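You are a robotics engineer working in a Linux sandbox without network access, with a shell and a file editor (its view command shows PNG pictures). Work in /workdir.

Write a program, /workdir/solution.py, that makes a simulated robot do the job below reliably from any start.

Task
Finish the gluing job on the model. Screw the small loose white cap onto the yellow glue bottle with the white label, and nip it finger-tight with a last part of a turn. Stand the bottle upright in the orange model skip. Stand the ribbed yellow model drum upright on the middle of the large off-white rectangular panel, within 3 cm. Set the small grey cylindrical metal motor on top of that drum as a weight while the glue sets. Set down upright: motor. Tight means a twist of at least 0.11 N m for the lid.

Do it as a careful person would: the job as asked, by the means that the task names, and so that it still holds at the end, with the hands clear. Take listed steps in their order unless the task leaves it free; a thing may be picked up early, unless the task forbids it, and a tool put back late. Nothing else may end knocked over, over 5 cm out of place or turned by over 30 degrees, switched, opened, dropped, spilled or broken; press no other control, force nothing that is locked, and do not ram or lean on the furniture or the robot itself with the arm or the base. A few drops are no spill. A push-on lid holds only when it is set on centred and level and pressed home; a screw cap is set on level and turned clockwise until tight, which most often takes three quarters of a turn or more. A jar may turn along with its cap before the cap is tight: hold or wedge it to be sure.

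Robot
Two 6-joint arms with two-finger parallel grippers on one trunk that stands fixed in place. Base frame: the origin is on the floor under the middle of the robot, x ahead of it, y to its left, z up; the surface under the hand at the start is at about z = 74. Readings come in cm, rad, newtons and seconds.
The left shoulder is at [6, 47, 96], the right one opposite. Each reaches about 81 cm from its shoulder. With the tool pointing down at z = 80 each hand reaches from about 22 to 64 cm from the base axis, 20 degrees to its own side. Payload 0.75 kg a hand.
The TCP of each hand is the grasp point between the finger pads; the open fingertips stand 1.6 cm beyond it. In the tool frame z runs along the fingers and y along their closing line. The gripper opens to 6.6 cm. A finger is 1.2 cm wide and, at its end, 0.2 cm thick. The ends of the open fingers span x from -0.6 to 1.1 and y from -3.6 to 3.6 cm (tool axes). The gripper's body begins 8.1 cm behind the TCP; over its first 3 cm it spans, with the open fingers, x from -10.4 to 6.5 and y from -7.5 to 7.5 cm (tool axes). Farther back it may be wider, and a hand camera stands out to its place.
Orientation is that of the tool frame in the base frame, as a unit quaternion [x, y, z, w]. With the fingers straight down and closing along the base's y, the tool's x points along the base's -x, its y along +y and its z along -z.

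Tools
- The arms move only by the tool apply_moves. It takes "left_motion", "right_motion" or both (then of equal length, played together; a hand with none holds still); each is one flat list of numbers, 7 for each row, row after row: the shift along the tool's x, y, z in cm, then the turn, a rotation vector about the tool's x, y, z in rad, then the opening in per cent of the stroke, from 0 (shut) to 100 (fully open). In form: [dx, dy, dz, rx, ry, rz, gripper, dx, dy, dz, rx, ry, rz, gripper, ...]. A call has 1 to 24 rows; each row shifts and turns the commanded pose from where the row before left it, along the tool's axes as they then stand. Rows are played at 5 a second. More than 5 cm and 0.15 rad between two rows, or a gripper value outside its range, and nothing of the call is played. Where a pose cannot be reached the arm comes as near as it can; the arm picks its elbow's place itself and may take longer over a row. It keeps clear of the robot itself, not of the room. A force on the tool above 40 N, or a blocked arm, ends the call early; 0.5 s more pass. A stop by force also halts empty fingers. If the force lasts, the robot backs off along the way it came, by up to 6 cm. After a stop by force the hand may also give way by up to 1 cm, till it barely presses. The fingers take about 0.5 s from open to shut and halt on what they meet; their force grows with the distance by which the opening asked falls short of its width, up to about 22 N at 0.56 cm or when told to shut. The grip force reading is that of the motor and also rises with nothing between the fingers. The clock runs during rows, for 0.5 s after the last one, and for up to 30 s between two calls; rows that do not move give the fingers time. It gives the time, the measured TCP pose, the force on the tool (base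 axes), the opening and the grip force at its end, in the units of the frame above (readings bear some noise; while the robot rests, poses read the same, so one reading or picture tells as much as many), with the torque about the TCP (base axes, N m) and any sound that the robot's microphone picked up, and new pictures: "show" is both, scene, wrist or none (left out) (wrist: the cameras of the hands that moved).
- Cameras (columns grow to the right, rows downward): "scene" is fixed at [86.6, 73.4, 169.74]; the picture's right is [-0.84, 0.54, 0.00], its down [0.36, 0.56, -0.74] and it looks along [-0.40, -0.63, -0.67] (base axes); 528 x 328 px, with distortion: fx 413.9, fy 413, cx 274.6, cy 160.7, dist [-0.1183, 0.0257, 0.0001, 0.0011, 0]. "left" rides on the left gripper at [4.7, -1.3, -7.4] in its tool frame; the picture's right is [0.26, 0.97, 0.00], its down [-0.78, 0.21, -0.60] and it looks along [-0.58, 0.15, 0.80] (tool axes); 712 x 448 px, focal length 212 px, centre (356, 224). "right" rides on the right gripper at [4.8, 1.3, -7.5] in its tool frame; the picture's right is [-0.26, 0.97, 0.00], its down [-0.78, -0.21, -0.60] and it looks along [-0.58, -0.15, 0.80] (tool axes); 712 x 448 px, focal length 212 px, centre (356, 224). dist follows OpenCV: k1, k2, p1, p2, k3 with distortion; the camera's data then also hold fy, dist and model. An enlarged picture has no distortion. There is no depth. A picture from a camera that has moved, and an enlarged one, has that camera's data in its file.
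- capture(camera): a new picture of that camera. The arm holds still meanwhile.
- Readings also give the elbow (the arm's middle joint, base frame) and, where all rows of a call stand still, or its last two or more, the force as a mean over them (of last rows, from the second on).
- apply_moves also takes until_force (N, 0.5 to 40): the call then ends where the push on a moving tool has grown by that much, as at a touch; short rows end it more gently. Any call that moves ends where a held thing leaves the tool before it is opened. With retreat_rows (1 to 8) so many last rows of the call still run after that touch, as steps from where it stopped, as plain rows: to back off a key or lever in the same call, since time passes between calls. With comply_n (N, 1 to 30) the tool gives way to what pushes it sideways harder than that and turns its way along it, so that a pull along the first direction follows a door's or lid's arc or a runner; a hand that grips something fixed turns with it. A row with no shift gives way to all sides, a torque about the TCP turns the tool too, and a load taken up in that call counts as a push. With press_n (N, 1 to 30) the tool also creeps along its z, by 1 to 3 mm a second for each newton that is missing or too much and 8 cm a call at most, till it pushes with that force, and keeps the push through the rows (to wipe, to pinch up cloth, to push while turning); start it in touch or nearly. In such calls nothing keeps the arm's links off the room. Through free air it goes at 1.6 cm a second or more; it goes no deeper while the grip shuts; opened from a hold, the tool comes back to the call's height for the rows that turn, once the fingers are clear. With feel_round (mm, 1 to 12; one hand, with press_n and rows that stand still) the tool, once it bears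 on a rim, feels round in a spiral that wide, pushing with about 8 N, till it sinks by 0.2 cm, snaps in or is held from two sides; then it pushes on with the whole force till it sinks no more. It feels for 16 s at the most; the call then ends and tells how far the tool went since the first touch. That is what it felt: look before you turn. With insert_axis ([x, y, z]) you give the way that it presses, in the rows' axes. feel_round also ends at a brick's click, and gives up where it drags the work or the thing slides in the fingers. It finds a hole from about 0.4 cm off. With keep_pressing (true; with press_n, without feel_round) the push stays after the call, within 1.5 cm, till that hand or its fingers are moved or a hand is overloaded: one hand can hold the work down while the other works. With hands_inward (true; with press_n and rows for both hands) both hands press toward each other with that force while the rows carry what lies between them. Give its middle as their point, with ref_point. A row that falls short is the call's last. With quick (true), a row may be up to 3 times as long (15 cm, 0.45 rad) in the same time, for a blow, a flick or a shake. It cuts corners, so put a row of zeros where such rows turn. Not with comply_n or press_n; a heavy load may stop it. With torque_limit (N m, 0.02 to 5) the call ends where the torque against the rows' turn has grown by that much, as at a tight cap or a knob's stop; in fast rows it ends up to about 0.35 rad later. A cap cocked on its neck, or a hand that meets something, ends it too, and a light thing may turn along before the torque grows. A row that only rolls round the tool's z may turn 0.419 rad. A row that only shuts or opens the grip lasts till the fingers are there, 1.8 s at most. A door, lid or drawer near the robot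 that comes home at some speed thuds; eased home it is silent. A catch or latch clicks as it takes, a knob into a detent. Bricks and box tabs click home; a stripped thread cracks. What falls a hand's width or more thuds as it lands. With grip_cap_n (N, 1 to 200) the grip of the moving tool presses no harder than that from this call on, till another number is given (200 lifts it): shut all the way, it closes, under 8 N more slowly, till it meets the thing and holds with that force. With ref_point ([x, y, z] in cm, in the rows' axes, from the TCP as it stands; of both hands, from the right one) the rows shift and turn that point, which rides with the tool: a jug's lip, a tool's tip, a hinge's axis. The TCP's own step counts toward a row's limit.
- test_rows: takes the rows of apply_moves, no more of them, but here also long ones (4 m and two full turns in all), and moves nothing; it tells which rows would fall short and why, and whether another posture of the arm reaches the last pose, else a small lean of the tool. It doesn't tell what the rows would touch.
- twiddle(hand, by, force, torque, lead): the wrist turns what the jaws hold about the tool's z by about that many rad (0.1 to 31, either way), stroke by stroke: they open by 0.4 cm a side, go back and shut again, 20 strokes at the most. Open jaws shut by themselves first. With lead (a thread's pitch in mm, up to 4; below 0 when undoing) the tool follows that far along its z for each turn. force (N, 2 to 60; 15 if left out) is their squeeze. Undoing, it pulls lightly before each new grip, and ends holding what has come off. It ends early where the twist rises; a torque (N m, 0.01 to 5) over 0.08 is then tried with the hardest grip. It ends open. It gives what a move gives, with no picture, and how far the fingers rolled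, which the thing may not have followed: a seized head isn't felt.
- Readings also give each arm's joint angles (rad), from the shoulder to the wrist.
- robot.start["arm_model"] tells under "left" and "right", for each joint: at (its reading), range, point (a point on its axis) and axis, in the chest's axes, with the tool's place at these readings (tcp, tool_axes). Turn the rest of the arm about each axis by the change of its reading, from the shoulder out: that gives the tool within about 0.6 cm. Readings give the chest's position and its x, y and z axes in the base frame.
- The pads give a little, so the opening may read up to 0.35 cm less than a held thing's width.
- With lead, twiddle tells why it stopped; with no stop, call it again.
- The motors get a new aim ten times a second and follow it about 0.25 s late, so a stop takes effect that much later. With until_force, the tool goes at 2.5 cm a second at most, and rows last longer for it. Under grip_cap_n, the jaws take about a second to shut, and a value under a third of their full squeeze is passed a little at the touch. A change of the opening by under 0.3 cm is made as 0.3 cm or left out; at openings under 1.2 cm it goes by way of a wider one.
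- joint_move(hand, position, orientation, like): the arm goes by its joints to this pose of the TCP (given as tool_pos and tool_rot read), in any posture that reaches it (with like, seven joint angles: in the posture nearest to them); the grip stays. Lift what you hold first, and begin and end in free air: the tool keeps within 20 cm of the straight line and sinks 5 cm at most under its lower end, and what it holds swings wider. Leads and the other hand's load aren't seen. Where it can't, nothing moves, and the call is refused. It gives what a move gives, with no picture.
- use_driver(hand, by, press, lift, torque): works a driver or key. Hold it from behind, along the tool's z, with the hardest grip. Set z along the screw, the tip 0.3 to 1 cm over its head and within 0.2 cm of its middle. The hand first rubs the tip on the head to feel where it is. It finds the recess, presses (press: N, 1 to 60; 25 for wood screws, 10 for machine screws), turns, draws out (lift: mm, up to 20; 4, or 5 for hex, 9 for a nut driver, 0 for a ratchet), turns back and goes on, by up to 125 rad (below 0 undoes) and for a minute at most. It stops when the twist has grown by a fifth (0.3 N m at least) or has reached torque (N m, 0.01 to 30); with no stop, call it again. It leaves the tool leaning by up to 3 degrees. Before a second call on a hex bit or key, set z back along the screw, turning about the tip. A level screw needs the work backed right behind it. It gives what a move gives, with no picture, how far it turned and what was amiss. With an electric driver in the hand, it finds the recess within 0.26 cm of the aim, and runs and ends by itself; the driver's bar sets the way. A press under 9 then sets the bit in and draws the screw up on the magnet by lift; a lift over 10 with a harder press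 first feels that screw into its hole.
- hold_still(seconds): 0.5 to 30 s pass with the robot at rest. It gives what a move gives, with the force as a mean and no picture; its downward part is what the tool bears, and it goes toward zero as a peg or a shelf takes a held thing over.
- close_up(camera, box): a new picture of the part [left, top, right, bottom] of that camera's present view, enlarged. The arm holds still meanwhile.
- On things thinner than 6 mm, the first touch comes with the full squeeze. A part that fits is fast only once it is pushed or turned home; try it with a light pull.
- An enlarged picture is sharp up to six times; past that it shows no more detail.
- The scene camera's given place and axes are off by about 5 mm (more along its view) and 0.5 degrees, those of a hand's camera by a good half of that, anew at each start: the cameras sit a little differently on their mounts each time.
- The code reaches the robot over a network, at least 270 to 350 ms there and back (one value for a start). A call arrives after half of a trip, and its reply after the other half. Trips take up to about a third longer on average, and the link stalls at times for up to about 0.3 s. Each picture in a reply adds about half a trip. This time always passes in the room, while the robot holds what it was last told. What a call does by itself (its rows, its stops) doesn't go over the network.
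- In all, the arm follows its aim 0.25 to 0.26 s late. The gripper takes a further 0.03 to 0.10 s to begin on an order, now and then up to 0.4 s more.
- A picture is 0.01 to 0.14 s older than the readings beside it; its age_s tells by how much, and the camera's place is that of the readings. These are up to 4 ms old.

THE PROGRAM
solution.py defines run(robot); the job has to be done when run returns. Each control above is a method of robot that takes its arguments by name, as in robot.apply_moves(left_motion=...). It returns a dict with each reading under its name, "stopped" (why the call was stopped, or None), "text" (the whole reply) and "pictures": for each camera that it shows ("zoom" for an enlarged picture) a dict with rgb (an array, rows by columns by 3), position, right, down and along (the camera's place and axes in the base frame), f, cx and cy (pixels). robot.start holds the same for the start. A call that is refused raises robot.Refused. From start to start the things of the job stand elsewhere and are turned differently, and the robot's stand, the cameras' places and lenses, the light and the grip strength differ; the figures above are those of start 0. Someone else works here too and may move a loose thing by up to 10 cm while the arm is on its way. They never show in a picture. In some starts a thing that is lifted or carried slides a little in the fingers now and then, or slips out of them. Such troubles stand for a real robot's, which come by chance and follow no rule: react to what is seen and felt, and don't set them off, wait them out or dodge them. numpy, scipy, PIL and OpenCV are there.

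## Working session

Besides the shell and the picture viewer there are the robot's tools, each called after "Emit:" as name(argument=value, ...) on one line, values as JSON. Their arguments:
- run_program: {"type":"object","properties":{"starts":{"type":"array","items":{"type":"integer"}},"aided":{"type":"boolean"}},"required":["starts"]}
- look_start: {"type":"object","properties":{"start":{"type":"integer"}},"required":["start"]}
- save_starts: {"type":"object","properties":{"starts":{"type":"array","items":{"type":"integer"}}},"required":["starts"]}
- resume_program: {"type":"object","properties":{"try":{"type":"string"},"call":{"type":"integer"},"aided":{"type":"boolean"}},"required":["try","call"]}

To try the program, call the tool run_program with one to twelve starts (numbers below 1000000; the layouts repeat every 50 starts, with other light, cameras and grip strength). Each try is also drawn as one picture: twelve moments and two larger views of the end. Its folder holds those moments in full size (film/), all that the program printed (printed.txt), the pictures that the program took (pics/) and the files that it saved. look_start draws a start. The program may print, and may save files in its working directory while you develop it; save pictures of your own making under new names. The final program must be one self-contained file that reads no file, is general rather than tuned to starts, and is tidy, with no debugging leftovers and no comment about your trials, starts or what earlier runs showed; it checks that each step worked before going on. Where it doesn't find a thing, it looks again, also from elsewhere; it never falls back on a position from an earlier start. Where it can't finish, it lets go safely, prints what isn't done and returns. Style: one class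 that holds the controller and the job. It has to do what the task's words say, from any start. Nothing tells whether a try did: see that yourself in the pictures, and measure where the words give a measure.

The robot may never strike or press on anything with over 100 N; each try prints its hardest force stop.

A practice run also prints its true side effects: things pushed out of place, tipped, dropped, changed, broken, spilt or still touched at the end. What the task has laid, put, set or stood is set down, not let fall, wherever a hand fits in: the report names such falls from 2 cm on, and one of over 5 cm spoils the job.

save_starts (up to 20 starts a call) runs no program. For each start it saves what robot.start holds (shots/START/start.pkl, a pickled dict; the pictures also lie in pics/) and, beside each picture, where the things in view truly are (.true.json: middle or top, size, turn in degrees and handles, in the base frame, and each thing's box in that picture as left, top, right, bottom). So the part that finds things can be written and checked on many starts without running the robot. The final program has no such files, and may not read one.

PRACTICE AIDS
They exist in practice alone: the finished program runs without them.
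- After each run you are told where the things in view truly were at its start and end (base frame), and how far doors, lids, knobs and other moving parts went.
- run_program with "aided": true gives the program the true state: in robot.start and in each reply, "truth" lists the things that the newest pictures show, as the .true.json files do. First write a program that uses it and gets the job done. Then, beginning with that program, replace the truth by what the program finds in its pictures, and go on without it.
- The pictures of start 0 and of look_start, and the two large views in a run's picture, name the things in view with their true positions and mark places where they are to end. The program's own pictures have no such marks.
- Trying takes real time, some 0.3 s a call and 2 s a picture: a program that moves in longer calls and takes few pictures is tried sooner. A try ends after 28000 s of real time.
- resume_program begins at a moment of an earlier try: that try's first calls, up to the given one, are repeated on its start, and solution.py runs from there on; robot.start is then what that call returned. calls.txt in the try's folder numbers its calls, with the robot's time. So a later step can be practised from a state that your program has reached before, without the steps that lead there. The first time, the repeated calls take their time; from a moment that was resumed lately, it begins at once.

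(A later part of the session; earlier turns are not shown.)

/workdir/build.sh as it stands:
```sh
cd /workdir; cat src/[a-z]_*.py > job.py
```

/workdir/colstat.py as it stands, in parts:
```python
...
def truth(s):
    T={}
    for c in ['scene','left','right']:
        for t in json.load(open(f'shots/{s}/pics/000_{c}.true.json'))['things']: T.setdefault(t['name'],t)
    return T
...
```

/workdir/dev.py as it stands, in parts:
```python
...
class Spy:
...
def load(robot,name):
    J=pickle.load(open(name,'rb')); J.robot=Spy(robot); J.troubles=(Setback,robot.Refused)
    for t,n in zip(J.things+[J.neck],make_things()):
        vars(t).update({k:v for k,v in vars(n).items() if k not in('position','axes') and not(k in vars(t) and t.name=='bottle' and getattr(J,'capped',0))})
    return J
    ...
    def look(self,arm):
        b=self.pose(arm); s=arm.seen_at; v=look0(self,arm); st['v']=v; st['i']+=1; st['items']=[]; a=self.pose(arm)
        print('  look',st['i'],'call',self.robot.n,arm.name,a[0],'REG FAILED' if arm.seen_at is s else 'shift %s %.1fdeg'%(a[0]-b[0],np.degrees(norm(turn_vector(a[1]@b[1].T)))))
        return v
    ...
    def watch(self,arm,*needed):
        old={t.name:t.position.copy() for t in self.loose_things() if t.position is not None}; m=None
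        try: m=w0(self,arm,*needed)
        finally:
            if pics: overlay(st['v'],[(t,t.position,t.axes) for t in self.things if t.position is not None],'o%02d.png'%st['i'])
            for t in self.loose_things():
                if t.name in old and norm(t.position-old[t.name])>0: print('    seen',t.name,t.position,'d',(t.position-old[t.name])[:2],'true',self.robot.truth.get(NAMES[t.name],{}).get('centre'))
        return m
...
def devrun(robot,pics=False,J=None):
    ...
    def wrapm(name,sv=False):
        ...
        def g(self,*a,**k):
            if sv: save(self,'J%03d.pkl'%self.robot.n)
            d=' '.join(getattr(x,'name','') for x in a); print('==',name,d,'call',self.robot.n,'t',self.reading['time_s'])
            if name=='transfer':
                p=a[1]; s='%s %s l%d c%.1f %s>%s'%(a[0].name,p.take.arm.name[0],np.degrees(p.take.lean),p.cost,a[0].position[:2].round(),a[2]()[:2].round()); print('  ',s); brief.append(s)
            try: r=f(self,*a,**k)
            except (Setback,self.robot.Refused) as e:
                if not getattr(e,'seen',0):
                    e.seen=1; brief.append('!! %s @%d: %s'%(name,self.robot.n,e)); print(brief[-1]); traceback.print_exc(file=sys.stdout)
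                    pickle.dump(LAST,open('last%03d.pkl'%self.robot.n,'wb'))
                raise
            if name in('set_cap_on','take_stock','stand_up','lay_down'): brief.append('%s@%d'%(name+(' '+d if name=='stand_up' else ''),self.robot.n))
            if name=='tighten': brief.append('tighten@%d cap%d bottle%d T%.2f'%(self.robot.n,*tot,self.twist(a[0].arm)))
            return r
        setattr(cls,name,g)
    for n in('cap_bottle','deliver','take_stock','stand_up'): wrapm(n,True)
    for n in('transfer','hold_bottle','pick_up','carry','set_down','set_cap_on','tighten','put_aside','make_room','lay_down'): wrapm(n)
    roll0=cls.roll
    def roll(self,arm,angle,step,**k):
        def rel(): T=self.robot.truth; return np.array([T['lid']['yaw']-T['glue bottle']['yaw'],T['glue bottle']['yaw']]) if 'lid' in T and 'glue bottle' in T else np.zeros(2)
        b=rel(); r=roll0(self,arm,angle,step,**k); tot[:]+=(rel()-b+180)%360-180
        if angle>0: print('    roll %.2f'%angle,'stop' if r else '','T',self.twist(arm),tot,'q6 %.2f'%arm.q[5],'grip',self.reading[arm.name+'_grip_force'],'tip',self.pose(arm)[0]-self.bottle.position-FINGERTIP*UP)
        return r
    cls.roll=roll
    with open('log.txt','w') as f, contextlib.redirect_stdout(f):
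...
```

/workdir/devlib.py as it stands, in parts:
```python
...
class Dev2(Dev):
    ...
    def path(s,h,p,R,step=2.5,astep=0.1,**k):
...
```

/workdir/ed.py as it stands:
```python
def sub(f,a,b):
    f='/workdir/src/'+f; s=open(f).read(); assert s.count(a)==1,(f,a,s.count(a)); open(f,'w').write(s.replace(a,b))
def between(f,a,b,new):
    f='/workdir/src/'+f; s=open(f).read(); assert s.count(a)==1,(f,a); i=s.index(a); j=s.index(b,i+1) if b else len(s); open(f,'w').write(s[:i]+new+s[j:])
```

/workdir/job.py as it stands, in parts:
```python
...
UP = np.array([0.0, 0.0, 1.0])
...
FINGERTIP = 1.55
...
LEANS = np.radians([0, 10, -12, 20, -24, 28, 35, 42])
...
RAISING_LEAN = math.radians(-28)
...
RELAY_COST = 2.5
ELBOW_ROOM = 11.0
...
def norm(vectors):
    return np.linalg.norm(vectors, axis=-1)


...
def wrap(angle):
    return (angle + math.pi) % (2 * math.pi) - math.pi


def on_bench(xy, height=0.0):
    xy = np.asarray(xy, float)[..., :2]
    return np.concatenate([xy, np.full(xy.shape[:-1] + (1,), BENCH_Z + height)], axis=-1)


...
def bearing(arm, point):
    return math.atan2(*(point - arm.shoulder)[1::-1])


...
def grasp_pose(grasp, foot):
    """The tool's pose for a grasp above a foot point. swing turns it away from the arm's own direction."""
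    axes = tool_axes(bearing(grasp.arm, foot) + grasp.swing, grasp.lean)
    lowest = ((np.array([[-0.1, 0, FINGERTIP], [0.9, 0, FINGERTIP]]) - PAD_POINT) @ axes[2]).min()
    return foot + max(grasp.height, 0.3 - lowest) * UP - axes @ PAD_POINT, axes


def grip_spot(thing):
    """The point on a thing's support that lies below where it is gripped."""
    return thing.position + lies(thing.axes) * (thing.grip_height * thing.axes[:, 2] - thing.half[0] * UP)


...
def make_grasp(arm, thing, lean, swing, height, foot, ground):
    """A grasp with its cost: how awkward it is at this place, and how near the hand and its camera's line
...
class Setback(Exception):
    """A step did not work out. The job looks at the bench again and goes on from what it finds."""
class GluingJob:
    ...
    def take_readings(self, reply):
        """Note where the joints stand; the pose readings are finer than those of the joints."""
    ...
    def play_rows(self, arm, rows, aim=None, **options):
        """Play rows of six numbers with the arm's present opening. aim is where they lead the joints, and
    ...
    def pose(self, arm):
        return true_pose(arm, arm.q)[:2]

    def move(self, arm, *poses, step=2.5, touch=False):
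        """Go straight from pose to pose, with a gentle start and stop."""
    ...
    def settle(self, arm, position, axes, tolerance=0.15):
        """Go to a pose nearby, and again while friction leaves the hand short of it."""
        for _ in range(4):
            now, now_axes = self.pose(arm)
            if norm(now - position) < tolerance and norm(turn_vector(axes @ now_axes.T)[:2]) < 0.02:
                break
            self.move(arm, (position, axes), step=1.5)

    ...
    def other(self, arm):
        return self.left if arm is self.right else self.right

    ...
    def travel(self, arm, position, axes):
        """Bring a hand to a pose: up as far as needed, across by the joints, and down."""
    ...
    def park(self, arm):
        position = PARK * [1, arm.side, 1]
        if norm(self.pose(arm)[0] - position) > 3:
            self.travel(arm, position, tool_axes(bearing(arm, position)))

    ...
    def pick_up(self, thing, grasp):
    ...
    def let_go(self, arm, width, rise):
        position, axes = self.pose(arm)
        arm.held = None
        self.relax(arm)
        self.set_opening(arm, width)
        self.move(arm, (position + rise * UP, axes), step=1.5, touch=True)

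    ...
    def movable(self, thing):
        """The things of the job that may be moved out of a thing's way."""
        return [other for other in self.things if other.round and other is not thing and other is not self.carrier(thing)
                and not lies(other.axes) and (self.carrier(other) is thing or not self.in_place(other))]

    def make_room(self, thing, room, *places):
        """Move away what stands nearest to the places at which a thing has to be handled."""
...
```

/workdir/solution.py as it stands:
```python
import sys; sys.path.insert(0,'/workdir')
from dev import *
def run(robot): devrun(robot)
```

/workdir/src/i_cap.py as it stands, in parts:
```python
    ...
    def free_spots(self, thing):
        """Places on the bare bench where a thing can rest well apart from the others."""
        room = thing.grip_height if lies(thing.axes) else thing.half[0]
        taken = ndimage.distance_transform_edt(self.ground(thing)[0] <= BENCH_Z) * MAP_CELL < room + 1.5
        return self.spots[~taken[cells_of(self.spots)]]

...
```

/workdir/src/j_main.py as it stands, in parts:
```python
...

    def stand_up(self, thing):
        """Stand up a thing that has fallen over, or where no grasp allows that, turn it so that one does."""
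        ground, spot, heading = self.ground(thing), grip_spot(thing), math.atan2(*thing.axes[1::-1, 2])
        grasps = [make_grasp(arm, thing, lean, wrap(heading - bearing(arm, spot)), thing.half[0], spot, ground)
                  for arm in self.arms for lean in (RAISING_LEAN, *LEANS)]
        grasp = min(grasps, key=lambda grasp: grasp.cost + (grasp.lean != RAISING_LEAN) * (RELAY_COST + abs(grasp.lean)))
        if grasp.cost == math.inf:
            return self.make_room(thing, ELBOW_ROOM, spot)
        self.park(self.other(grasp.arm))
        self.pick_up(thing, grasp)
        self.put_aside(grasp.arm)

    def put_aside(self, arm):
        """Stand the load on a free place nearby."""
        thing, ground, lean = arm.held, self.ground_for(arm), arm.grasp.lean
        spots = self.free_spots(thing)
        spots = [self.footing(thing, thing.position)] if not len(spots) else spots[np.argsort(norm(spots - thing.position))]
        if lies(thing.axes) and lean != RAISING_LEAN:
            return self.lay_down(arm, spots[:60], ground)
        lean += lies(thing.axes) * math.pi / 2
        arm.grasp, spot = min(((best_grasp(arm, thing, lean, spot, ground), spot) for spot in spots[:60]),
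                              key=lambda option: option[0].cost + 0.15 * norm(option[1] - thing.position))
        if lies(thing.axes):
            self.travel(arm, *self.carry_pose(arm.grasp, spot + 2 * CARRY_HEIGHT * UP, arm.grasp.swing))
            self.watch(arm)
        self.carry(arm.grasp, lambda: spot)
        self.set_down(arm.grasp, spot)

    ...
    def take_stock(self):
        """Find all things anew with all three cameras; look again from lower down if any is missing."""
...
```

```bash
cd /workdir && python - <<'EOF'
from ed import *
between('j_main.py' if 'def stand_up' in open('src/j_main.py').read() else 'i_cap.py','    def stand_up(self, thing):','    def put_aside(self, arm):','''    def grasp_lying(self, thing, spot, ground):
        """The best grasp of a lying thing at a spot; one that can stand it up is preferred."""
        heading = math.atan2(*thing.axes[1::-1, 2])
        grasps = [make_grasp(arm, thing, lean, wrap(heading - bearing(arm, spot)), thing.half[0], spot, ground)
                  for arm in self.arms for lean in (RAISING_LEAN, *LEANS)]
        return min(grasps, key=lambda grasp: grasp.cost + (grasp.lean != RAISING_LEAN) * (RELAY_COST + abs(grasp.lean)))

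    def stand_up(self, thing):
        """Stand up a thing that has fallen over, or where no grasp allows that, move it so that one does."""
        spot = grip_spot(thing)
        grasp = self.grasp_lying(thing, spot, self.ground(thing))
        if grasp.cost < math.inf:
            self.park(self.other(grasp.arm))
            self.pick_up(thing, grasp)
            self.put_aside(grasp.arm)
        elif any(norm((other.position - spot)[:2]) < ELBOW_ROOM for other in self.movable(thing)):
            self.make_room(thing, ELBOW_ROOM, spot)
        else:
            self.draw_clear(thing)

    def draw_clear(self, thing):
        """Draw a lying thing away from what it rests against, with the fingertips astride its top."""
        ground, start, spots = self.ground(thing), grip_spot(thing), self.free_spots(thing)
        spots = spots[np.argsort(norm(spots - start))[:20]]
        goal = next((spot for spot in spots if self.grasp_lying(thing, spot, ground).cost < math.inf), None)
        heading, height = math.atan2(*thing.axes[1::-1, 2]), 2 * thing.half[0] + 2.5
        grasps = [make_grasp(arm, thing, lean, wrap(heading + flip - bearing(arm, start)), height, start, ground)
                  for arm, lean, flip in itertools.product(self.arms, LEANS, (0, math.pi))]
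        grasp = min(grasps, key=lambda grasp: grasp.cost + 3 * abs(grasp.lean))
        if goal is None or grasp.cost == math.inf:
            raise Setback(f"the {thing.name} lies out of reach")
        arm, shift = grasp.arm, on_bench(goal) - on_bench(start)
        self.park(self.other(arm))
        arm.opening = thing.half[0]
        self.travel(arm, *grasp_pose(grasp, start))
        self.watch(arm, thing)
        position, axes = grasp_pose(grasp, grip_spot(thing) - 0.3 * thing.grip_height * thing.axes[:, 2])
        self.settle(arm, position, axes, 0.3)
        for place in (position, position + shift):
            self.move(arm, (place - 2.5 * UP, axes), step=0.7, touch=True)
        thing.position = thing.position + shift
        self.let_go(arm, arm.opening, 5.0)
        self.watch(arm, thing)

''')
sub('../dev.py',"'make_room','lay_down'): wrapm(n)","'make_room','lay_down','draw_clear'): wrapm(n)")
sub('../dev.py',"'stand_up','lay_down'): brief","'stand_up','lay_down','draw_clear'): brief")
EOF
sh build.sh; cat > sol_res.py <<'EOF'
import sys; sys.path.insert(0,'/workdir')
from dev import *
def run(robot): devrun(robot,True,load(robot,'/workdir/runs/059_start136/J193.pkl'))
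EOF
cp sol_res.py solution.py; python - <<'EOF'
from dev import *
J=pickle.load(open('runs/059_start136/J193.pkl','rb')); b=J.bottle
print(b.position,b.axes[:,2],grip_spot(b),[ (o.name,norm((o.position-grip_spot(b))[:2])) for o in J.movable(b)])
g=J.ground(b); sp=J.free_spots(b); st=grip_spot(b); sp=sp[np.argsort(norm(sp-st))[:20]]
for s in sp[:8]: x=J.grasp_lying(b,s,g); print(s,x.cost,x.arm.name,np.degrees(x.lean))
EOF
```

```text
[ 45.51 -18.31  76.02] [ 0.08 -1.   -0.  ] [ 45.96 -23.69  74.  ] [('drum', np.float64(28.272633398431054)), ('motor', np.float64(26.417444068915582))]
[ 40. -24.  74.] 1.23434809214574 right -28.0
[ 40. -22.  74.] 1.2489030042981 right -28.0
[ 40. -26.  74.] 1.2166678924298036 right -28.0
[ 40. -20.  74.] 1.6603500101964999 right -28.0
[ 40. -28.  74.] 1.1959093010214665 right -28.0
[ 42. -30.  74.] 1.1445610715369043 right -28.0
[ 38. -24.  74.] 1.2684903928277902 right -28.0
[ 38. -22.  74.] 1.283429489371032 right -28.0
```

Emit:
resume_program(try="059_start136", call=193, aided=true)

```text
start 136: the program ran to its end; ended at 719 s after 216 calls; force stops 0; side effects: none; picture: runs/060_start136/film.png
truly, at the start (base frame, cm): glue bottle middle [43.0, -11.4, 78.9], turned 48.0 degrees; model skip middle [53.0, -19.5, 76.3], turned 0.0 degrees; yellow model drum middle [27.3, -2.6, 77.1], turned 173.0 degrees; spare floor panel middle [33.9, 15.4, 74.4], turned 111.0 degrees; drive motor middle [23.8, -9.8, 76.8], turned -145.0 degrees; lid middle [44.0, 2.0, 74.8], turned -90.0 degrees; model timber middle [61.0, -27.5, 74.7], turned -104.0 degrees; model timber middle [58.5, -33.8, 74.7], turned -85.0 degrees; cup of nuts middle [65.5, -18.5, 77.0], turned -90.0 degrees; stray screw middle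 [48.0, 15.5, 74.2], turned -35.0 degrees; model timber middle [60.0, -36.0, 74.7], turned -86.0 degrees; spare wheel middle [52.0, -44.5, 75.1], turned -90.0 degrees; yellow duster middle [62.3, -4.4, 74.0], its own corners [[52.3, 6.0, 74.1], [51.7, -13.8, 74.1], [71.6, -14.4, 74.2], [72.2, 5.3, 74.1]], 100% lying open
truly, at the end (base frame, cm): glue bottle middle [53.1, -19.5, 79.3], turned -165.0 degrees; model skip middle [53.2, -19.5, 76.3], turned 0.0 degrees; yellow model drum middle [33.9, 15.2, 77.9], turned -171.0 degrees; spare floor panel middle [33.9, 15.4, 74.4], turned 111.0 degrees; drive motor middle [34.1, 15.2, 83.9], turned -62.0 degrees; stray screw middle [46.4, 34.3, 74.2], turned -111.0 degrees; spare wheel middle [52.0, -44.5, 75.1], turned -90.0 degrees; stray screw middle [48.2, -25.7, 74.2], turned -106.0 degrees; loading ramp middle [52.0, 47.7, 74.6], turned -90.0 degrees; lid middle [53.1, -19.5, 83.7], turned 71.0 degrees; far cab door middle [39.9, -74.5, 89.9], turned to 0.0 degrees (shut 0.0, open 80.0); model timber middle [58.5, -33.8, 74.7], turned -85.0 degrees; stray screw middle [48.0, 15.5, 74.2], turned -35.0 degrees; truck front wheels middle [31.2, -76.5, 78.3], turned to -0.0 degrees (shut 0.0, open 360.0); model timber middle [60.0, -36.0, 74.7], turned -86.0 degrees; model truck middle [31.2, -95.7, 88.5], turned -90.0 degrees
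truly, parts that move: far cab door turns from 0 (shut) to 80 (open) degrees: 0 at the start, 0 to 0 on the way, 0 at the end; truck front wheels turns from 0 (shut) to 360 (open) degrees: -0 at the start, -0 to -0 on the way, -0 at the end
!! draw_clear @10: the bottle is not where it was | take_stock@32 | !! draw_clear @42: the bottle is not where it was | take_stock@64 | draw_clear@74 | stand_up bottle@74 | !! set_down @101: the bottle is not where it was | take_stock@125 | bottle r l0 c0.0 [ 40. -18.]>[ 53. -20.] | drum l l0 c0.0 [27. -3.]>[33. 15.] | motor l l28 c2.6 [ 23. -10.]>[33. 15.] | take_stock@216
open: []
```

```bash
cd /workdir && grep -v "^  File\|^    self\|^    try\|^    r=\|^Traceback\|^    raise\|\^\^\|^job.Set\|^Setback\|^saved" runs/060_start136/log.txt | cut -c1-200 | sed -n 1,75p; ls runs/060_start136/*.png
```

```text
== stand_up bottle call 0 t 345.8
== draw_clear bottle call 0 t 345.8
  look 1 call 3 right [ 45.73 -23.61  81.13] shift [-0.07 -0.03 -0.15] 0.3deg
    seen bottle [ 45.5  -18.34  76.02] d [-0.01 -0.03] true [46.4, -22.7, 76.0]
  look 2 call 10 right [ 39.81 -22.39  83.79] shift [-0.01 -0.04  0.04] 0.1deg
!! draw_clear @10: the bottle is not where it was
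== take_stock  call 10 t 366.0
  look 3 call 14 left [ 26.78   9.17 100.88] shift [-0.13  0.03 -0.03] 0.1deg
  look 4 call 16 left [ 36.13  24.03 102.23] shift [-0.01  0.11  0.01] 0.1deg
  look 5 call 18 left [ 43.94  10.88 101.42] shift [ 0.12 -0.12  0.03] 0.1deg
  look 6 call 21 right [ 27.21  -9.13 101.5 ] shift [-0.07  0.01  0.11] 0.3deg
  look 7 call 23 right [ 35.92 -23.99 101.92] shift [ 0.09 -0.07 -0.08] 0.2deg
  look 8 call 25 right [ 44.16 -10.82 101.85] shift [0.09 0.12 0.07] 0.2deg
== stand_up bottle call 32 t 401.5
== draw_clear bottle call 32 t 401.5
  look 9 call 35 right [ 44.74 -23.53  81.28] shift [ 0.03 -0.03 -0.2 ] 0.3deg
    seen bottle [ 44.38 -18.36  76.02] d [ 0.   -0.04] true [45.2, -22.7, 76.0]
  look 10 call 42 right [ 39.84 -22.29  83.88] shift [-0.06 -0.    0.06] 0.2deg
!! draw_clear @42: the bottle is not where it was
== take_stock  call 42 t 424.6
  look 11 call 46 left [ 26.83   9.16 100.72] shift [-0.14  0.02 -0.08] 0.0deg
  look 12 call 48 left [ 36.31  24.02 102.27] shift [0.05 0.13 0.06] 0.3deg
  look 13 call 50 left [ 43.82  10.86 101.31] shift [ 0.08 -0.09 -0.03] 0.3deg
  look 14 call 53 right [ 27.02  -9.25 101.06] shift [-0.11 -0.08  0.09] 0.4deg
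  look 15 call 55 right [ 36.13 -23.86 102.09] shift [ 0.11 -0.01 -0.05] 0.2deg
  look 16 call 57 right [ 44.11 -10.84 101.76] shift [0.07 0.14 0.11] 0.1deg
== stand_up bottle call 64 t 460.1
== draw_clear bottle call 64 t 460.1
  look 17 call 67 right [ 44.24 -23.37  81.35] shift [-0.02 -0.08 -0.12] 0.3deg
    seen bottle [ 43.62 -18.38  76.02] d [ 0.01 -0.04] true [44.5, -22.8, 76.0]
      truth 70 glue bottle [44.4, -22.7, 75.9] > [40.7, -23.1, 76.0] tilt 90
      truth 70 lid [44.9, -27.2, 75.9] > [41.2, -27.5, 75.9] tilt 90
  look 18 call 74 right [ 39.99 -22.42  84.06] shift [-0.03  0.01 -0.02] 0.0deg
    seen bottle [ 39.92 -18.73  76.02] d [ 0.4  -0.07] true [40.9, -23.1, 76.0]
== stand_up bottle call 74 t 482.2
== pick_up bottle  call 74 t 482.2
  look 19 call 79 right [ 40.5  -24.72  82.  ] shift [ 0.01  0.01 -0.05] 0.5deg
    seen bottle [ 39.95 -18.69  76.02] d [0.02 0.04] true [40.9, -23.1, 76.0]
  look 20 call 81 right [ 40.7  -24.4   77.62] shift [ 0.05  0.09 -0.02] 0.1deg
    seen bottle [ 39.93 -18.69  76.02] d [-0.02 -0.  ] true [40.9, -23.1, 76.0]
      truth 85 glue bottle [40.9, -23.1, 76.0] > [40.6, -23.3, 77.5] tilt 90
      truth 85 lid [41.4, -27.5, 75.9] > [41.1, -27.7, 77.5] tilt 90
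  look 21 call 86 right [ 40.22 -24.83  78.25] shift [ 0.01 -0.07  0.03] 0.1deg
    load bottle [4.94 0.03 3.34] d [0.02 0.03 0.02] tilt [56.89  6.84] z 77.64 true [75.0, 80.1] 90 score 0.98 w 3.84 all [0.97, 0.98]
== put_aside right call 86 t 502.9
      truth 87 glue bottle [40.5, -23.3, 77.5] > [40.4, -23.4, 89.2] tilt 90
      truth 87 lid [41.1, -27.8, 77.5] > [41.0, -27.9, 89.2] tilt 90
      truth 88 glue bottle [40.4, -23.4, 89.2] > [43.3, -24.2, 84.4] tilt 41
      truth 88 lid [41.0, -27.9, 89.2] > [45.9, -25.3, 87.8] tilt 41
      truth 89 glue bottle [43.3, -24.2, 84.4] > [42.9, -20.5, 85.0] tilt 28
      truth 89 lid [45.9, -25.3, 87.8] > [44.5, -22.0, 88.9] tilt 28
      truth 90 glue bottle [42.9, -20.5, 85.0] > [40.9, -17.5, 88.1] tilt 2
      truth 90 lid [44.5, -22.0, 88.9] > [40.8, -17.6, 92.5] tilt 2
      truth 91 glue bottle [40.9, -17.5, 88.1] > [41.3, -17.1, 81.8] tilt 3
      truth 91 lid [40.8, -17.6, 92.5] > [41.1, -17.2, 86.2] tilt 3
  look 22 call 92 right [ 40.01 -18.29  83.24] shift [ 0.32 -0.14 -0.06] 0.9deg
    load bottle [4.97 0.   3.91] d [ 0.04 -0.03  0.57] tilt [ 0.34 -1.19] z 77.02 true [76.8, 86.8] 3 score 0.15 w 3.8 all [0.53, 0.53, 0.48, 0.2, 0.24, 0.15]
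== carry   call 92 t 516.8
      truth 93 glue bottle [41.3, -17.2, 81.8] > [40.5, -17.5, 80.7] tilt 2
      truth 93 lid [41.1, -17.3, 86.2] > [40.3, -17.6, 85.1] tilt 2
  look 23 call 94 right [ 39.13 -18.69  82.14] shift [-0.09  0.03  0.  ] 0.1deg
    load bottle [4.97 0.   3.94] d [-0.   -0.    0.03] tilt [ 0.14 -0.4 ] z 75.89 true [75.7, 85.6] 2 score 0.87 w 3.8 all [0.87, 0.87]
== set_down   call 94 t 519.2
      truth 95 glue bottle [40.4, -17.6, 80.7] > [40.5, -17.5, 79.5] tilt 2
      truth 95 lid [40.3, -17.6, 85.1] > [40.4, -17.6, 83.9] tilt 2
  look 24 call 96 right [ 39.22 -18.62  80.91] shift [ 0.03  0.02 -0.  ] 0.0deg
    load bottle [ 4.97 -0.    3.97] d [ 0.   -0.    0.03] tilt [ 0.21 -0.54] z 74.65 true [74.5, 84.4] 2 score 0.88 w 3.8 all [0.87, 0.88]
  look 25 call 101 right [ 39.28 -18.57  88.29] shift [-0.11  0.05  0.04] 0.4deg
!! set_down @101: the bottle is not where it was
== take_stock  call 101 t 529.2
  look 26 call 107 left [ 27.05   9.08 100.78] shift [-0.11 -0.03 -0.04] 0.1deg
  look 27 call 109 left [ 36.04  24.05 102.32] shift [0.04 0.15 0.02] 0.1deg
  look 28 call 111 left [ 43.86  10.82 101.26] shift [ 0.03 -0.12  0.02] 0.1deg
  look 29 call 114 right [ 27.14  -9.46 101.56] shift [-0.18 -0.25  0.09] 0.4deg
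  look 30 call 116 right [ 35.89 -23.76 101.55] shift [ 0.08 -0.05 -0.06] 0.1deg
runs/060_start136/film.png
runs/060_start136/o01.png
runs/060_start136/o02.png
runs/060_start136/o09.png
runs/060_start136/o10.png
runs/060_start136/o17.png
runs/060_start136/o18.png
runs/060_start136/o19.png
runs/060_start136/o20.png
runs/060_start136/o21.png
runs/060_start136/o21_load.png
runs/060_start136/o22.png
runs/060_start136/o22_load.png
runs/060_start136/o23.png
runs/060_start136/o23_load.png
runs/060_start136/o24_load.png
runs/060_start136/o25.png
runs/060_start136/o32.png
runs/060_start136/o33.png
runs/060_start136/o34.png
runs/060_start136/o34_load.png
runs/060_start136/o35.png
runs/060_start136/o35_load.png
runs/060_start136/o36.png
runs/060_start136/o36_load.png
runs/060_start136/o37_load.png
runs/060_start136/o38.png
runs/060_start136/o39.png
runs/060_start136/o40.png
runs/060_start136/o41.png
runs/060_start136/o41_load.png
runs/060_start136/o42.png
runs/060_start136/o42_load.png
runs/060_start136/o43.png
runs/060_start136/o43_load.png
runs/060_start136/o44_load.png
runs/060_start136/o45.png
runs/060_start136/o46.png
runs/060_start136/o47.png
runs/060_start136/o48.png
runs/060_start136/o48_load.png
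runs/060_start136/o49.png
runs/060_start136/o49_load.png
runs/060_start136/o50.png
runs/060_start136/o50_load.png
runs/060_start136/o51.png
runs/060_start136/o51_load.png
runs/060_start136/o52_load.png
runs/060_start136/o53.png
```

```bash
cd /workdir && cat > sol_res.py <<'EOF'
import sys; sys.path.insert(0,'/workdir')
from dev import *
def run(robot):
    self=load(robot,'/workdir/runs/059_start136/J193.pkl'); R=self.robot; thing=self.bottle
    arm=self.right
    def st(w): print(w,'tip',self.pose(arm)[0]+self.pose(arm)[1][:,2]*FINGERTIP,'F',self.reading['right_contact_force'],'w',arm.width,'bottle',R.truth['glue bottle']['centre'],'skip',R.truth['model skip']['centre'])
    start=grip_spot(thing); heading=math.atan2(*thing.axes[1::-1, 2]); ground=self.ground(thing)
    grasp=make_grasp(arm,thing,0.0,wrap(heading-bearing(arm,start)),2*thing.half[0]+2.5,start,ground)
    arm.opening=thing.half[0]
    self.travel(arm,*grasp_pose(grasp,start)); self.watch(arm,thing)
    position,axes=grasp_pose(grasp,grip_spot(thing)-0.3*thing.grip_height*thing.axes[:,2])
    self.settle(arm,position,axes,0.3); st('above')
    self.move(arm,(position-2.0*UP,axes),step=0.7,touch=True); st('down2')
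    self.play_rows(arm,[[0]*6]*4,press_n=6); st('press')
    shift=np.array([-6.0,0,0])
    for i in range(3):
        self.play_rows(arm,[np.r_[shift@axes/12,0,0,0]]*4,press_n=6); st('drag')
    self.let_go(arm,arm.opening,5.0); st('up')
    self.take_readings(R.hold_still(seconds=2)); self.look(arm); st('later')
EOF
cp sol_res.py solution.py
```

```text
(no output)
```

Emit:
resume_program(try="059_start136", call=193, aided=true)

```text
start 136: the program ran to its end; ended at 374 s after 14 calls; force stops 0; side effects: glue yellow tipped; glue yellow was dropped, not set down; picture: runs/061_start136/film.png
truly, at the start (base frame, cm): glue bottle middle [43.0, -11.4, 78.9], turned 48.0 degrees; model skip middle [53.0, -19.5, 76.3], turned 0.0 degrees; yellow model drum middle [27.3, -2.6, 77.1], turned 173.0 degrees; spare floor panel middle [33.9, 15.4, 74.4], turned 111.0 degrees; drive motor middle [23.8, -9.8, 76.8], turned -145.0 degrees; lid middle [44.0, 2.0, 74.8], turned -90.0 degrees; model timber middle [61.0, -27.5, 74.7], turned -104.0 degrees; model timber middle [58.5, -33.8, 74.7], turned -85.0 degrees; cup of nuts middle [65.5, -18.5, 77.0], turned -90.0 degrees; stray screw middle [48.0, 15.5, 74.2], turned -35.0 degrees; model timber middle [60.0, -36.0, 74.7], turned -86.0 degrees; spare wheel middle [52.0, -44.5, 75.1], turned -90.0 degrees; yellow duster middle [62.3, -4.4, 74.0], its own corners [[52.3, 6.0, 74.1], [51.7, -13.8, 74.1], [71.6, -14.4, 74.2], [72.2, 5.3, 74.1]], 100% lying open
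truly, at the end (base frame, cm): glue bottle middle [41.3, -22.3, 75.9], turned 11.0 degrees; model skip middle [53.4, -19.4, 76.3], turned 1.0 degrees; yellow model drum middle [27.3, -2.6, 77.1], turned 173.0 degrees; spare floor panel middle [33.9, 15.4, 74.4], turned 111.0 degrees; drive motor middle [23.8, -9.8, 76.8], turned -145.0 degrees; lid middle [42.1, -26.6, 75.9], turned -170.0 degrees; stray screw middle [48.2, -25.7, 74.2], turned -106.0 degrees; model timber middle [61.0, -27.5, 74.7], turned -104.0 degrees; cup of nuts middle [65.5, -18.5, 77.0], turned -90.0 degrees; spare wheel middle [52.0, -44.5, 75.1], turned -90.0 degrees; yellow duster middle [62.3, -4.4, 74.0], its own corners [[52.3, 6.0, 74.1], [51.7, -13.8, 74.1], [71.6, -14.4, 74.2], [72.2, 5.3, 74.1]], 100% lying open; model pallet middle [62.5, -45.5, 74.5], turned -99.0 degrees; stray screw middle [46.4, 34.3, 74.2], turned -111.0 degrees; green battery middle [53.0, -55.0, 75.0], turned -86.0 degrees; blue model drum middle [74.5, -35.0, 77.1], turned -90.0 degrees; purple battery middle [77.0, -17.0, 75.0], turned -81.0 degrees
truly, parts that move: far cab door turns from 0 (shut) to 80 (open) degrees: 0 at the start, 0 to 0 on the way, 0 at the end; truck front wheels turns from 0 (shut) to 360 (open) degrees: -0 at the start, -0 to -0 on the way, -0 at the end
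above tip [ 45.89 -22.05  79.83] F [-14.3, -9.1, 1.7] w 2.0 bottle [46.4, -22.7, 76.0] skip [53.1, -19.5, 76.3]
down2 tip [ 45.77 -22.2   77.73] F [5.0, 3.0, 5.8] w 2.0 bottle [46.4, -22.7, 76.0] skip [53.1, -19.5, 76.3]
      call 6 PRESS None t 361.6 [[3.6, -1.6, 0.6], [0.9, -0.9, 11.8]] {'foot_top_z': [74.5, 77.4], 'tilt': 90} 
press tip [ 46.07 -22.13  77.48] F [0.9, -0.9, 11.8] w 2.0 bottle [46.6, -22.7, 76.0] skip [53.3, -19.4, 76.3]
      truth 7 glue bottle [46.6, -22.7, 76.0] > [45.5, -22.7, 75.9] tilt 90
      truth 7 lid [47.0, -27.1, 76.0] > [46.0, -27.1, 75.9] tilt 90
      call 7 PRESS None t 363.3 [[3.2, -1.5, -0.6], [18.4, 7.7, 10.5]] {'foot_top_z': [74.5, 77.3], 'tilt': 90} 
drag tip [ 44.72 -22.14  77.5 ] F [18.4, 7.7, 10.5] w 2.08 bottle [45.5, -22.7, 75.9] skip [53.4, -19.4, 76.3]
      truth 8 glue bottle [45.5, -22.7, 75.9] > [43.5, -22.6, 75.9] tilt 90
      truth 8 lid [46.0, -27.1, 75.9] > [44.3, -27.0, 75.9] tilt 90
      call 8 PRESS None t 364.9 [[3.3, -1.9, -0.6], [16.2, 5.6, 11.6]] {'foot_top_z': [74.5, 77.3], 'tilt': 90} 
drag tip [ 42.78 -21.95  77.46] F [16.2, 5.6, 11.6] w 2.08 bottle [43.5, -22.6, 75.9] skip [53.4, -19.4, 76.3]
      truth 9 glue bottle [43.5, -22.6, 75.9] > [41.6, -22.4, 75.9] tilt 90
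      truth 9 lid [44.3, -27.0, 75.9] > [42.4, -26.7, 75.9] tilt 90
      call 9 PRESS None t 366.5 [[2.9, -1.8, -1.2], [14.9, 7.2, 12.6]] {'foot_top_z': [74.5, 77.3], 'tilt': 90} 
drag tip [ 40.79 -21.74  77.5 ] F [14.9, 7.2, 12.6] w 2.08 bottle [41.6, -22.4, 75.9] skip [53.4, -19.4, 76.3]
up tip [ 40.11 -21.79  81.87] F [-2.2, -2.2, -9.0] w 2.0 bottle [41.3, -22.3, 75.9] skip [53.4, -19.4, 76.3]
later tip [ 40.12 -21.65  82.1 ] F [-3.5, -2.0, -7.2] w 2.0 bottle [41.3, -22.3, 75.9] skip [53.4, -19.4, 76.3]
```

View /workdir/runs/060_start136/o25.png

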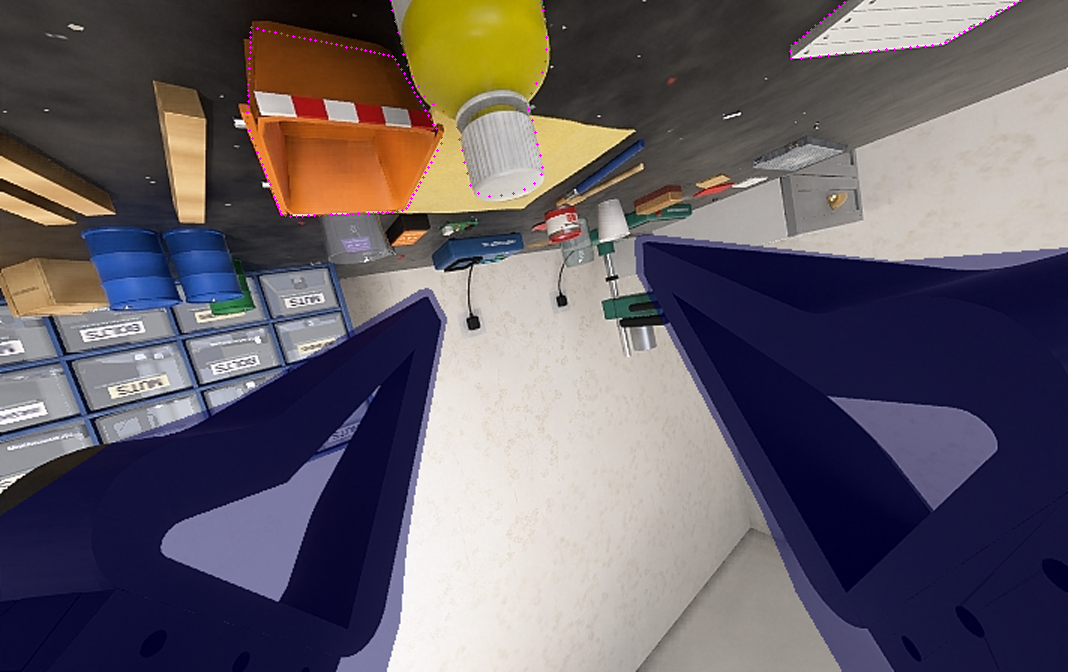

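```bash
cd /workdir && python - <<'EOF'
from ed import *
f='j_main.py' if 'def stand_up' in open('src/j_main.py').read() else 'i_cap.py'
print(f)
sub(f,'''        for place in (position, position + shift):
            self.move(arm, (place - 2.5 * UP, axes), step=0.7, touch=True)
        thing.position = thing.position + shift
        self.let_go(arm, arm.opening, 5.0)
''','''        self.move(arm, (position - 2.0 * UP, axes), step=0.7, touch=True)
        count = math.ceil(norm(shift) / 0.5) + 2
        self.play_rows(arm, [[0] * 6] * 4 + [np.r_[shift @ axes / (count - 2), 0, 0, 0]] * count, press_n=6)
        thing.position = thing.position + shift
        self.let_go(arm, arm.opening, 5.0)
''')
sub(f,'''        count = math.ceil(norm(shift) / 0.5) + 2
        self.play_rows(arm, [[0] * 6] * 4 + [np.r_[shift @ axes / (count - 2), 0, 0, 0]] * count, press_n=6)
''','''        self.play_rows(arm, [[0] * 6] * 4 + [np.r_[shift @ axes / 16, 0, 0, 0]] * 18, press_n=6)
''')
EOF
sh build.sh; cat sol_topple.py; cat > sol_res.py <<'EOF'
import sys; sys.path.insert(0,'/workdir')
from dev import *
def run(robot): devrun(robot,False,load(robot,'/workdir/runs/059_start136/J193.pkl'))
EOF
cp sol_res.py solution.py
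```

```text
j_main.py
import sys; sys.path.insert(0,'/workdir')
from dev import *
def topple(J,th,rng):
    g=J.ground(th); lean=math.radians(62)
    take=min((best_grasp(a,th,lean,th.position,g) for a in J.arms),key=lambda x:x.cost); arm=take.arm
    if take.cost==math.inf: print('no way',th.name); return
    th.axes,keep=tool_axes(0,math.pi/2),th.axes; spots=J.free_spots(th); th.axes=keep
    for i in range(300):
        spot=spots[rng.integers(len(spots))]
        lv=make_grasp(arm,th,math.radians(-8),rng.uniform(-2.8,2.8),th.grip_height*math.cos(lean+.14)+th.half[0]*math.sin(lean+.14)+0.2,spot,g)
        if lv.cost<2 and norm(spot-th.position)<15 and abs(spot[1])<26: break
    else: print('no way',th.name); return
    J.pick_up(th,take); p,ax=grasp_pose(lv,spot); J.travel(arm,p+2*UP,ax); J.look(arm); J.settle(arm,p,ax,0.3); J.let_go(arm,STROKE,7); J.park(arm)
    yaw=wrap(bearing(arm,spot)+lv.swing); th.axes=tool_axes(yaw,math.pi/2); th.position=spot+th.half[0]*UP-th.axes[:,2]*th.grip_height
    print('pushed',th.name,'toward %.0f'%np.degrees(yaw),tr(J.robot,th.name)); return yaw
def run(robot):
    R=Spy(robot); J=GluingJob(R); J.map_bench(); rng=np.random.default_rng(int(J.drum.position[0]*100)); yaws={}; old={t.name:(t.position,t.axes) for t in J.things}
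    import io,contextlib; J.watch=lambda *a: J.look(a[0])
    with contextlib.redirect_stdout(io.StringIO()) as f:
      for i in rng.permutation(3):
        th=(J.drum,J.motor,J.bottle)[i]
        try: yaws[th.name]=topple(J,th,rng)
        except (Setback,R.Refused) as e: print('no way',e); J.take_stock()
        if sum(y is not None for y in yaws.values())==2: break
      del J.watch
      for t in J.things: t.position,t.axes=old[t.name]
      views=J.hand_views(LOOKOUT_Z)+J.scene_views()
    print('\n'.join(l for l in f.getvalue().split('\n') if l.startswith(('pushed','no way'))))
    for v in views: v.bench=None
    r=J.robot; J.robot=None; pickle.dump((J,views,R.truth,yaws),open('lying.pkl','wb')); J.robot=r
    print('lost',[t.name for t in J.survey(views)]); save(J,'toppled.pkl')
    for t in (J.drum,J.motor,J.bottle): print(t.name,t.position+t.axes[:,2]*t.height/2,'%.0f'%np.degrees(math.atan2(*t.axes[1::-1,2])),'|',tr(R,t.name))
    devrun(R,False,J)
```

Emit:
resume_program(try="059_start136", call=193, aided=true)

```text
start 136: the program ran to its end; ended at 666 s after 184 calls; force stops 0; side effects: none; picture: runs/062_start136/film.png
truly, at the start (base frame, cm): glue bottle middle [43.0, -11.4, 78.9], turned 48.0 degrees; model skip middle [53.0, -19.5, 76.3], turned 0.0 degrees; yellow model drum middle [27.3, -2.6, 77.1], turned 173.0 degrees; spare floor panel middle [33.9, 15.4, 74.4], turned 111.0 degrees; drive motor middle [23.8, -9.8, 76.8], turned -145.0 degrees; lid middle [44.0, 2.0, 74.8], turned -90.0 degrees; model timber middle [61.0, -27.5, 74.7], turned -104.0 degrees; model timber middle [58.5, -33.8, 74.7], turned -85.0 degrees; cup of nuts middle [65.5, -18.5, 77.0], turned -90.0 degrees; stray screw middle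 [48.0, 15.5, 74.2], turned -35.0 degrees; model timber middle [60.0, -36.0, 74.7], turned -86.0 degrees; spare wheel middle [52.0, -44.5, 75.1], turned -90.0 degrees; yellow duster middle [62.3, -4.4, 74.0], its own corners [[52.3, 6.0, 74.1], [51.7, -13.8, 74.1], [71.6, -14.4, 74.2], [72.2, 5.3, 74.1]], 100% lying open
truly, at the end (base frame, cm): glue bottle middle [53.4, -19.4, 79.3], turned 166.0 degrees; model skip middle [53.4, -19.4, 76.3], turned 1.0 degrees; yellow model drum middle [34.0, 15.2, 77.9], turned -170.0 degrees; spare floor panel middle [33.9, 15.4, 74.4], turned 111.0 degrees; drive motor middle [34.1, 15.2, 83.9], turned -62.0 degrees; stray screw middle [46.4, 34.3, 74.2], turned -111.0 degrees; spare wheel middle [52.0, -44.5, 75.1], turned -90.0 degrees; stray screw middle [48.2, -25.7, 74.2], turned -106.0 degrees; loading ramp middle [52.0, 47.7, 74.6], turned -90.0 degrees; lid middle [53.4, -19.4, 83.7], turned 42.0 degrees; far cab door middle [39.9, -74.5, 89.9], turned to 0.0 degrees (shut 0.0, open 80.0); stray screw middle [48.0, 15.5, 74.2], turned -35.0 degrees; model timber middle [58.5, -33.8, 74.7], turned -85.0 degrees; truck front wheels middle [31.2, -76.5, 78.3], turned to -0.0 degrees (shut 0.0, open 360.0); model timber middle [60.0, -36.0, 74.7], turned -86.0 degrees; model truck middle [31.2, -95.7, 88.5], turned -90.0 degrees
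truly, parts that move: far cab door turns from 0 (shut) to 80 (open) degrees: 0 at the start, 0 to 0 on the way, 0 at the end; truck front wheels turns from 0 (shut) to 360 (open) degrees: -0 at the start, -0 to -0 on the way, -0 at the end
!! draw_clear @11: the bottle is not where it was | take_stock@33 | draw_clear@45 | stand_up bottle@45 | !! set_down @70: the bottle is not where it was | take_stock@94 | bottle r l0 c0.0 [ 40. -18.]>[ 53. -20.] | drum l l0 c0.0 [27. -3.]>[33. 15.] | motor l l28 c2.6 [ 23. -10.]>[34. 15.] | take_stock@184
open: []
```

```bash
cd /workdir && grep -v "^  File\|^    self\|^    try\|^    r=\|^Traceback\|^    raise\|\^\^\|^job.Set\|^Setback\|^saved" runs/062_start136/log.txt | cut -c1-260 | sed -n 1,32p; sed -n '/def grasp_lying/,/def put_aside/p' job.py; cat runs/062_start136/calls.txt | sed -n 190,208p
```

```text
== stand_up bottle call 0 t 345.8
== draw_clear bottle call 0 t 345.8
  look 1 call 3 right [ 45.84 -23.65  81.11] shift [-0.06 -0.03 -0.15] 0.3deg
    seen bottle [ 45.52 -18.34  76.02] d [ 0.02 -0.03] true [46.4, -22.7, 76.0]
      call 7 PRESS None t 364.9 [[2.7, -1.6, -1.5], [9.7, 5.6, -0.2]] {'foot_top_z': [74.8, 77.2], 'tilt': 90} 
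  look 2 call 11 right [ 38.91 -21.97  82.22] shift [ 0.01 -0.03  0.02] 0.1deg
!! draw_clear @11: the bottle is not where it was
== take_stock  call 11 t 369.3
  look 3 call 15 left [ 26.79   9.13 100.84] shift [-0.14 -0.02 -0.1 ] 0.1deg
  look 4 call 17 left [ 36.14  24.07 102.33] shift [0.01 0.17 0.07] 0.1deg
  look 5 call 19 left [ 44.01  10.87 101.4 ] shift [ 0.1  -0.11  0.06] 0.1deg
  look 6 call 22 right [ 27.36  -9.09 101.82] shift [-0.05 -0.03  0.11] 0.4deg
  look 7 call 24 right [ 35.85 -24.07 101.62] shift [ 0.05 -0.05 -0.08] 0.1deg
  look 8 call 26 right [ 44.21 -10.8  102.21] shift [0.07 0.12 0.1 ] 0.1deg
== stand_up bottle call 33 t 405.0
== draw_clear bottle call 33 t 405.0
  look 9 call 36 right [ 45.53 -23.64  80.93] shift [ 0.02 -0.06 -0.16] 0.3deg
    seen bottle [ 45.38 -18.24  76.02] d [ 0.01 -0.04] true [46.2, -22.6, 76.0]
      truth 41 glue bottle [46.2, -22.6, 76.0] > [41.0, -22.7, 75.9] tilt 91
      truth 41 lid [46.5, -27.1, 76.0] > [42.0, -27.0, 75.9] tilt 91
      call 41 PRESS None t 428.8 [[1.8, -0.8, 0.1], [17.5, 7.5, 11.2]] {'foot_top_z': [74.6, 77.2], 'tilt': 91} 
  look 10 call 45 right [ 39.38 -21.93  83.31] shift [-0.09  0.02  0.06] 0.2deg
    seen bottle [ 39.21 -18.37  76.02] d [-0.38  0.29] true [40.7, -22.6, 75.9]
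== stand_up bottle call 45 t 433.2
== pick_up bottle  call 45 t 433.2
  look 11 call 49 right [ 40.53 -24.11  82.06] shift [ 0.02  0.02 -0.01] 0.4deg
    seen bottle [ 39.24 -18.33  76.02] d [0.03 0.03] true [40.7, -22.6, 75.9]
  look 12 call 51 right [ 40.57 -24.1   77.53] shift [ 0.05  0.05 -0.02] 0.1deg
    seen bottle [ 39.22 -18.3   76.02] d [-0.02  0.04] true [40.7, -22.6, 75.9]
      truth 54 glue bottle [40.8, -22.6, 75.9] > [40.7, -22.7, 77.5] tilt 90
      truth 54 lid [41.8, -27.0, 75.9] > [41.7, -27.0, 77.5] tilt 90
  look 13 call 55 right [ 40.48 -24.01  78.19] shift [ 0.   -0.01 -0.03] 0.1deg
    def grasp_lying(self, thing, spot, ground):
        """The best grasp of a lying thing at a spot; one that can stand it up is preferred."""
        heading = math.atan2(*thing.axes[1::-1, 2])
        grasps = [make_grasp(arm, thing, lean, wrap(heading - bearing(arm, spot)), thing.half[0], spot, ground)
                  for arm in self.arms for lean in (RAISING_LEAN, *LEANS)]
        return min(grasps, key=lambda grasp: grasp.cost + (grasp.lean != RAISING_LEAN) * (RELAY_COST + abs(grasp.lean)))

    def stand_up(self, thing):
        """Stand up a thing that has fallen over, or where no grasp allows that, move it so that one does."""
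        spot = grip_spot(thing)
        grasp = self.grasp_lying(thing, spot, self.ground(thing))
        if grasp.cost < math.inf:
            self.park(self.other(grasp.arm))
            self.pick_up(thing, grasp)
            self.put_aside(grasp.arm)
        elif any(norm((other.position - spot)[:2]) < ELBOW_ROOM for other in self.movable(thing)):
            self.make_room(thing, ELBOW_ROOM, spot)
        else:
            self.draw_clear(thing)

    def draw_clear(self, thing):
        """Draw a lying thing away from what it rests against, with the fingertips astride its top."""
        ground, start, spots = self.ground(thing), grip_spot(thing), self.free_spots(thing)
        spots = spots[np.argsort(norm(spots - start))[:20]]
        goal = next((spot for spot in spots if self.grasp_lying(thing, spot, ground).cost < math.inf), None)
        heading, height = math.atan2(*thing.axes[1::-1, 2]), 2 * thing.half[0] + 2.5
        grasps = [make_grasp(arm, thing, lean, wrap(heading + flip - bearing(arm, start)), height, start, ground)
                  for arm, lean, flip in itertools.product(self.arms, LEANS, (0, math.pi))]
        grasp = min(grasps, key=lambda grasp: grasp.cost + 3 * abs(grasp.lean))
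        if goal is None or grasp.cost == math.inf:
            raise Setback(f"the {thing.name} lies out of reach")
        arm, shift = grasp.arm, on_bench(goal) - on_bench(start)
        self.park(self.other(arm))
        arm.opening = thing.half[0]
        self.travel(arm, *grasp_pose(grasp, start))
        self.watch(arm, thing)
        position, axes = grasp_pose(grasp, grip_spot(thing) - 0.3 * thing.grip_height * thing.axes[:, 2])
        self.settle(arm, position, axes, 0.3)
        self.move(arm, (position - 2.0 * UP, axes), step=0.7, touch=True)
        self.play_rows(arm, [[0] * 6] * 4 + [np.r_[shift @ axes / 16, 0, 0, 0]] * 18, press_n=6)
        thing.position = thing.position + shift
        self.let_go(arm, arm.opening, 5.0)
        self.watch(arm, thing)

    def put_aside(self, arm):
190 347.1 s close_up
191 347.6 s close_up
192 348.1 s close_up
193 348.5 s close_up
194 352.2 s apply_moves
195 354.1 s apply_moves
196 354.5 s capture
197 356.5 s apply_moves
198 357.6 s apply_moves
199 359.7 s apply_moves
200 364.9 s apply_moves
201 366.2 s apply_moves
202 367.2 s apply_moves
203 369.3 s apply_moves
204 369.6 s capture
205 371.8 s apply_moves
206 375.0 s apply_moves
207 378.3 s apply_moves
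208 378.7 s capture
```

```bash
cd /workdir && python - <<'EOF'
from ed import *
sub('j_main.py','''        self.play_rows(arm, [[0] * 6] * 4 + [np.r_[shift @ axes / 16, 0, 0, 0]] * 18, press_n=6)
''','''        for rows in ([[0] * 6] * 8, [np.r_[shift @ axes / 20, 0, 0, 0]] * 22):
            self.play_rows(arm, rows, press_n=8)
''')
EOF
sh build.sh; cat > sol_res.py <<'EOF'
import sys; sys.path.insert(0,'/workdir')
from dev import *
def run(robot):
    self=load(robot,'/workdir/runs/059_start136/J193.pkl'); R=self.robot; thing=self.bottle; arm=self.right
    import io,contextlib
    def st(w): print(w,'bottle',R.truth['glue bottle']['centre'],'lid',R.truth['lid']['centre'],'skip',R.truth['model skip']['centre'],R.truth['model skip']['yaw'])
    for k in range(5):
        home=grip_spot(thing).copy()
        with contextlib.redirect_stdout(io.StringIO()):
            try: self.draw_clear(thing); ok='ok'
            except Setback as e: ok=str(e); self.take_stock()
        st('draw %d %s'%(k,ok))
        if ok!='ok': continue
        # test only: roll the bottle back against the skip
        with contextlib.redirect_stdout(io.StringIO()):
            heading=math.atan2(*thing.axes[1::-1,2]); s=grip_spot(thing)
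            g=make_grasp(arm,thing,0.0,wrap(heading-bearing(arm,s)),2*thing.half[0]+2.5,s,self.ground(thing))
            p,ax=grasp_pose(g,s-0.3*thing.grip_height*thing.axes[:,2]); self.settle(arm,p,ax,0.3); self.move(arm,(p-2*UP,ax),step=0.7,touch=True)
            back=np.array([self.skip.position[0]-6.7-s[0],0,0])
            for rows in ([[0]*6]*8,[np.r_[back@ax/20,0,0,0]]*23): self.play_rows(arm,rows,press_n=8)
            self.let_go(arm,arm.opening,5.0); thing.position=thing.position+back; self.take_stock()
        st('  back')
EOF
cp sol_res.py solution.py
```

```text
(no output)
```

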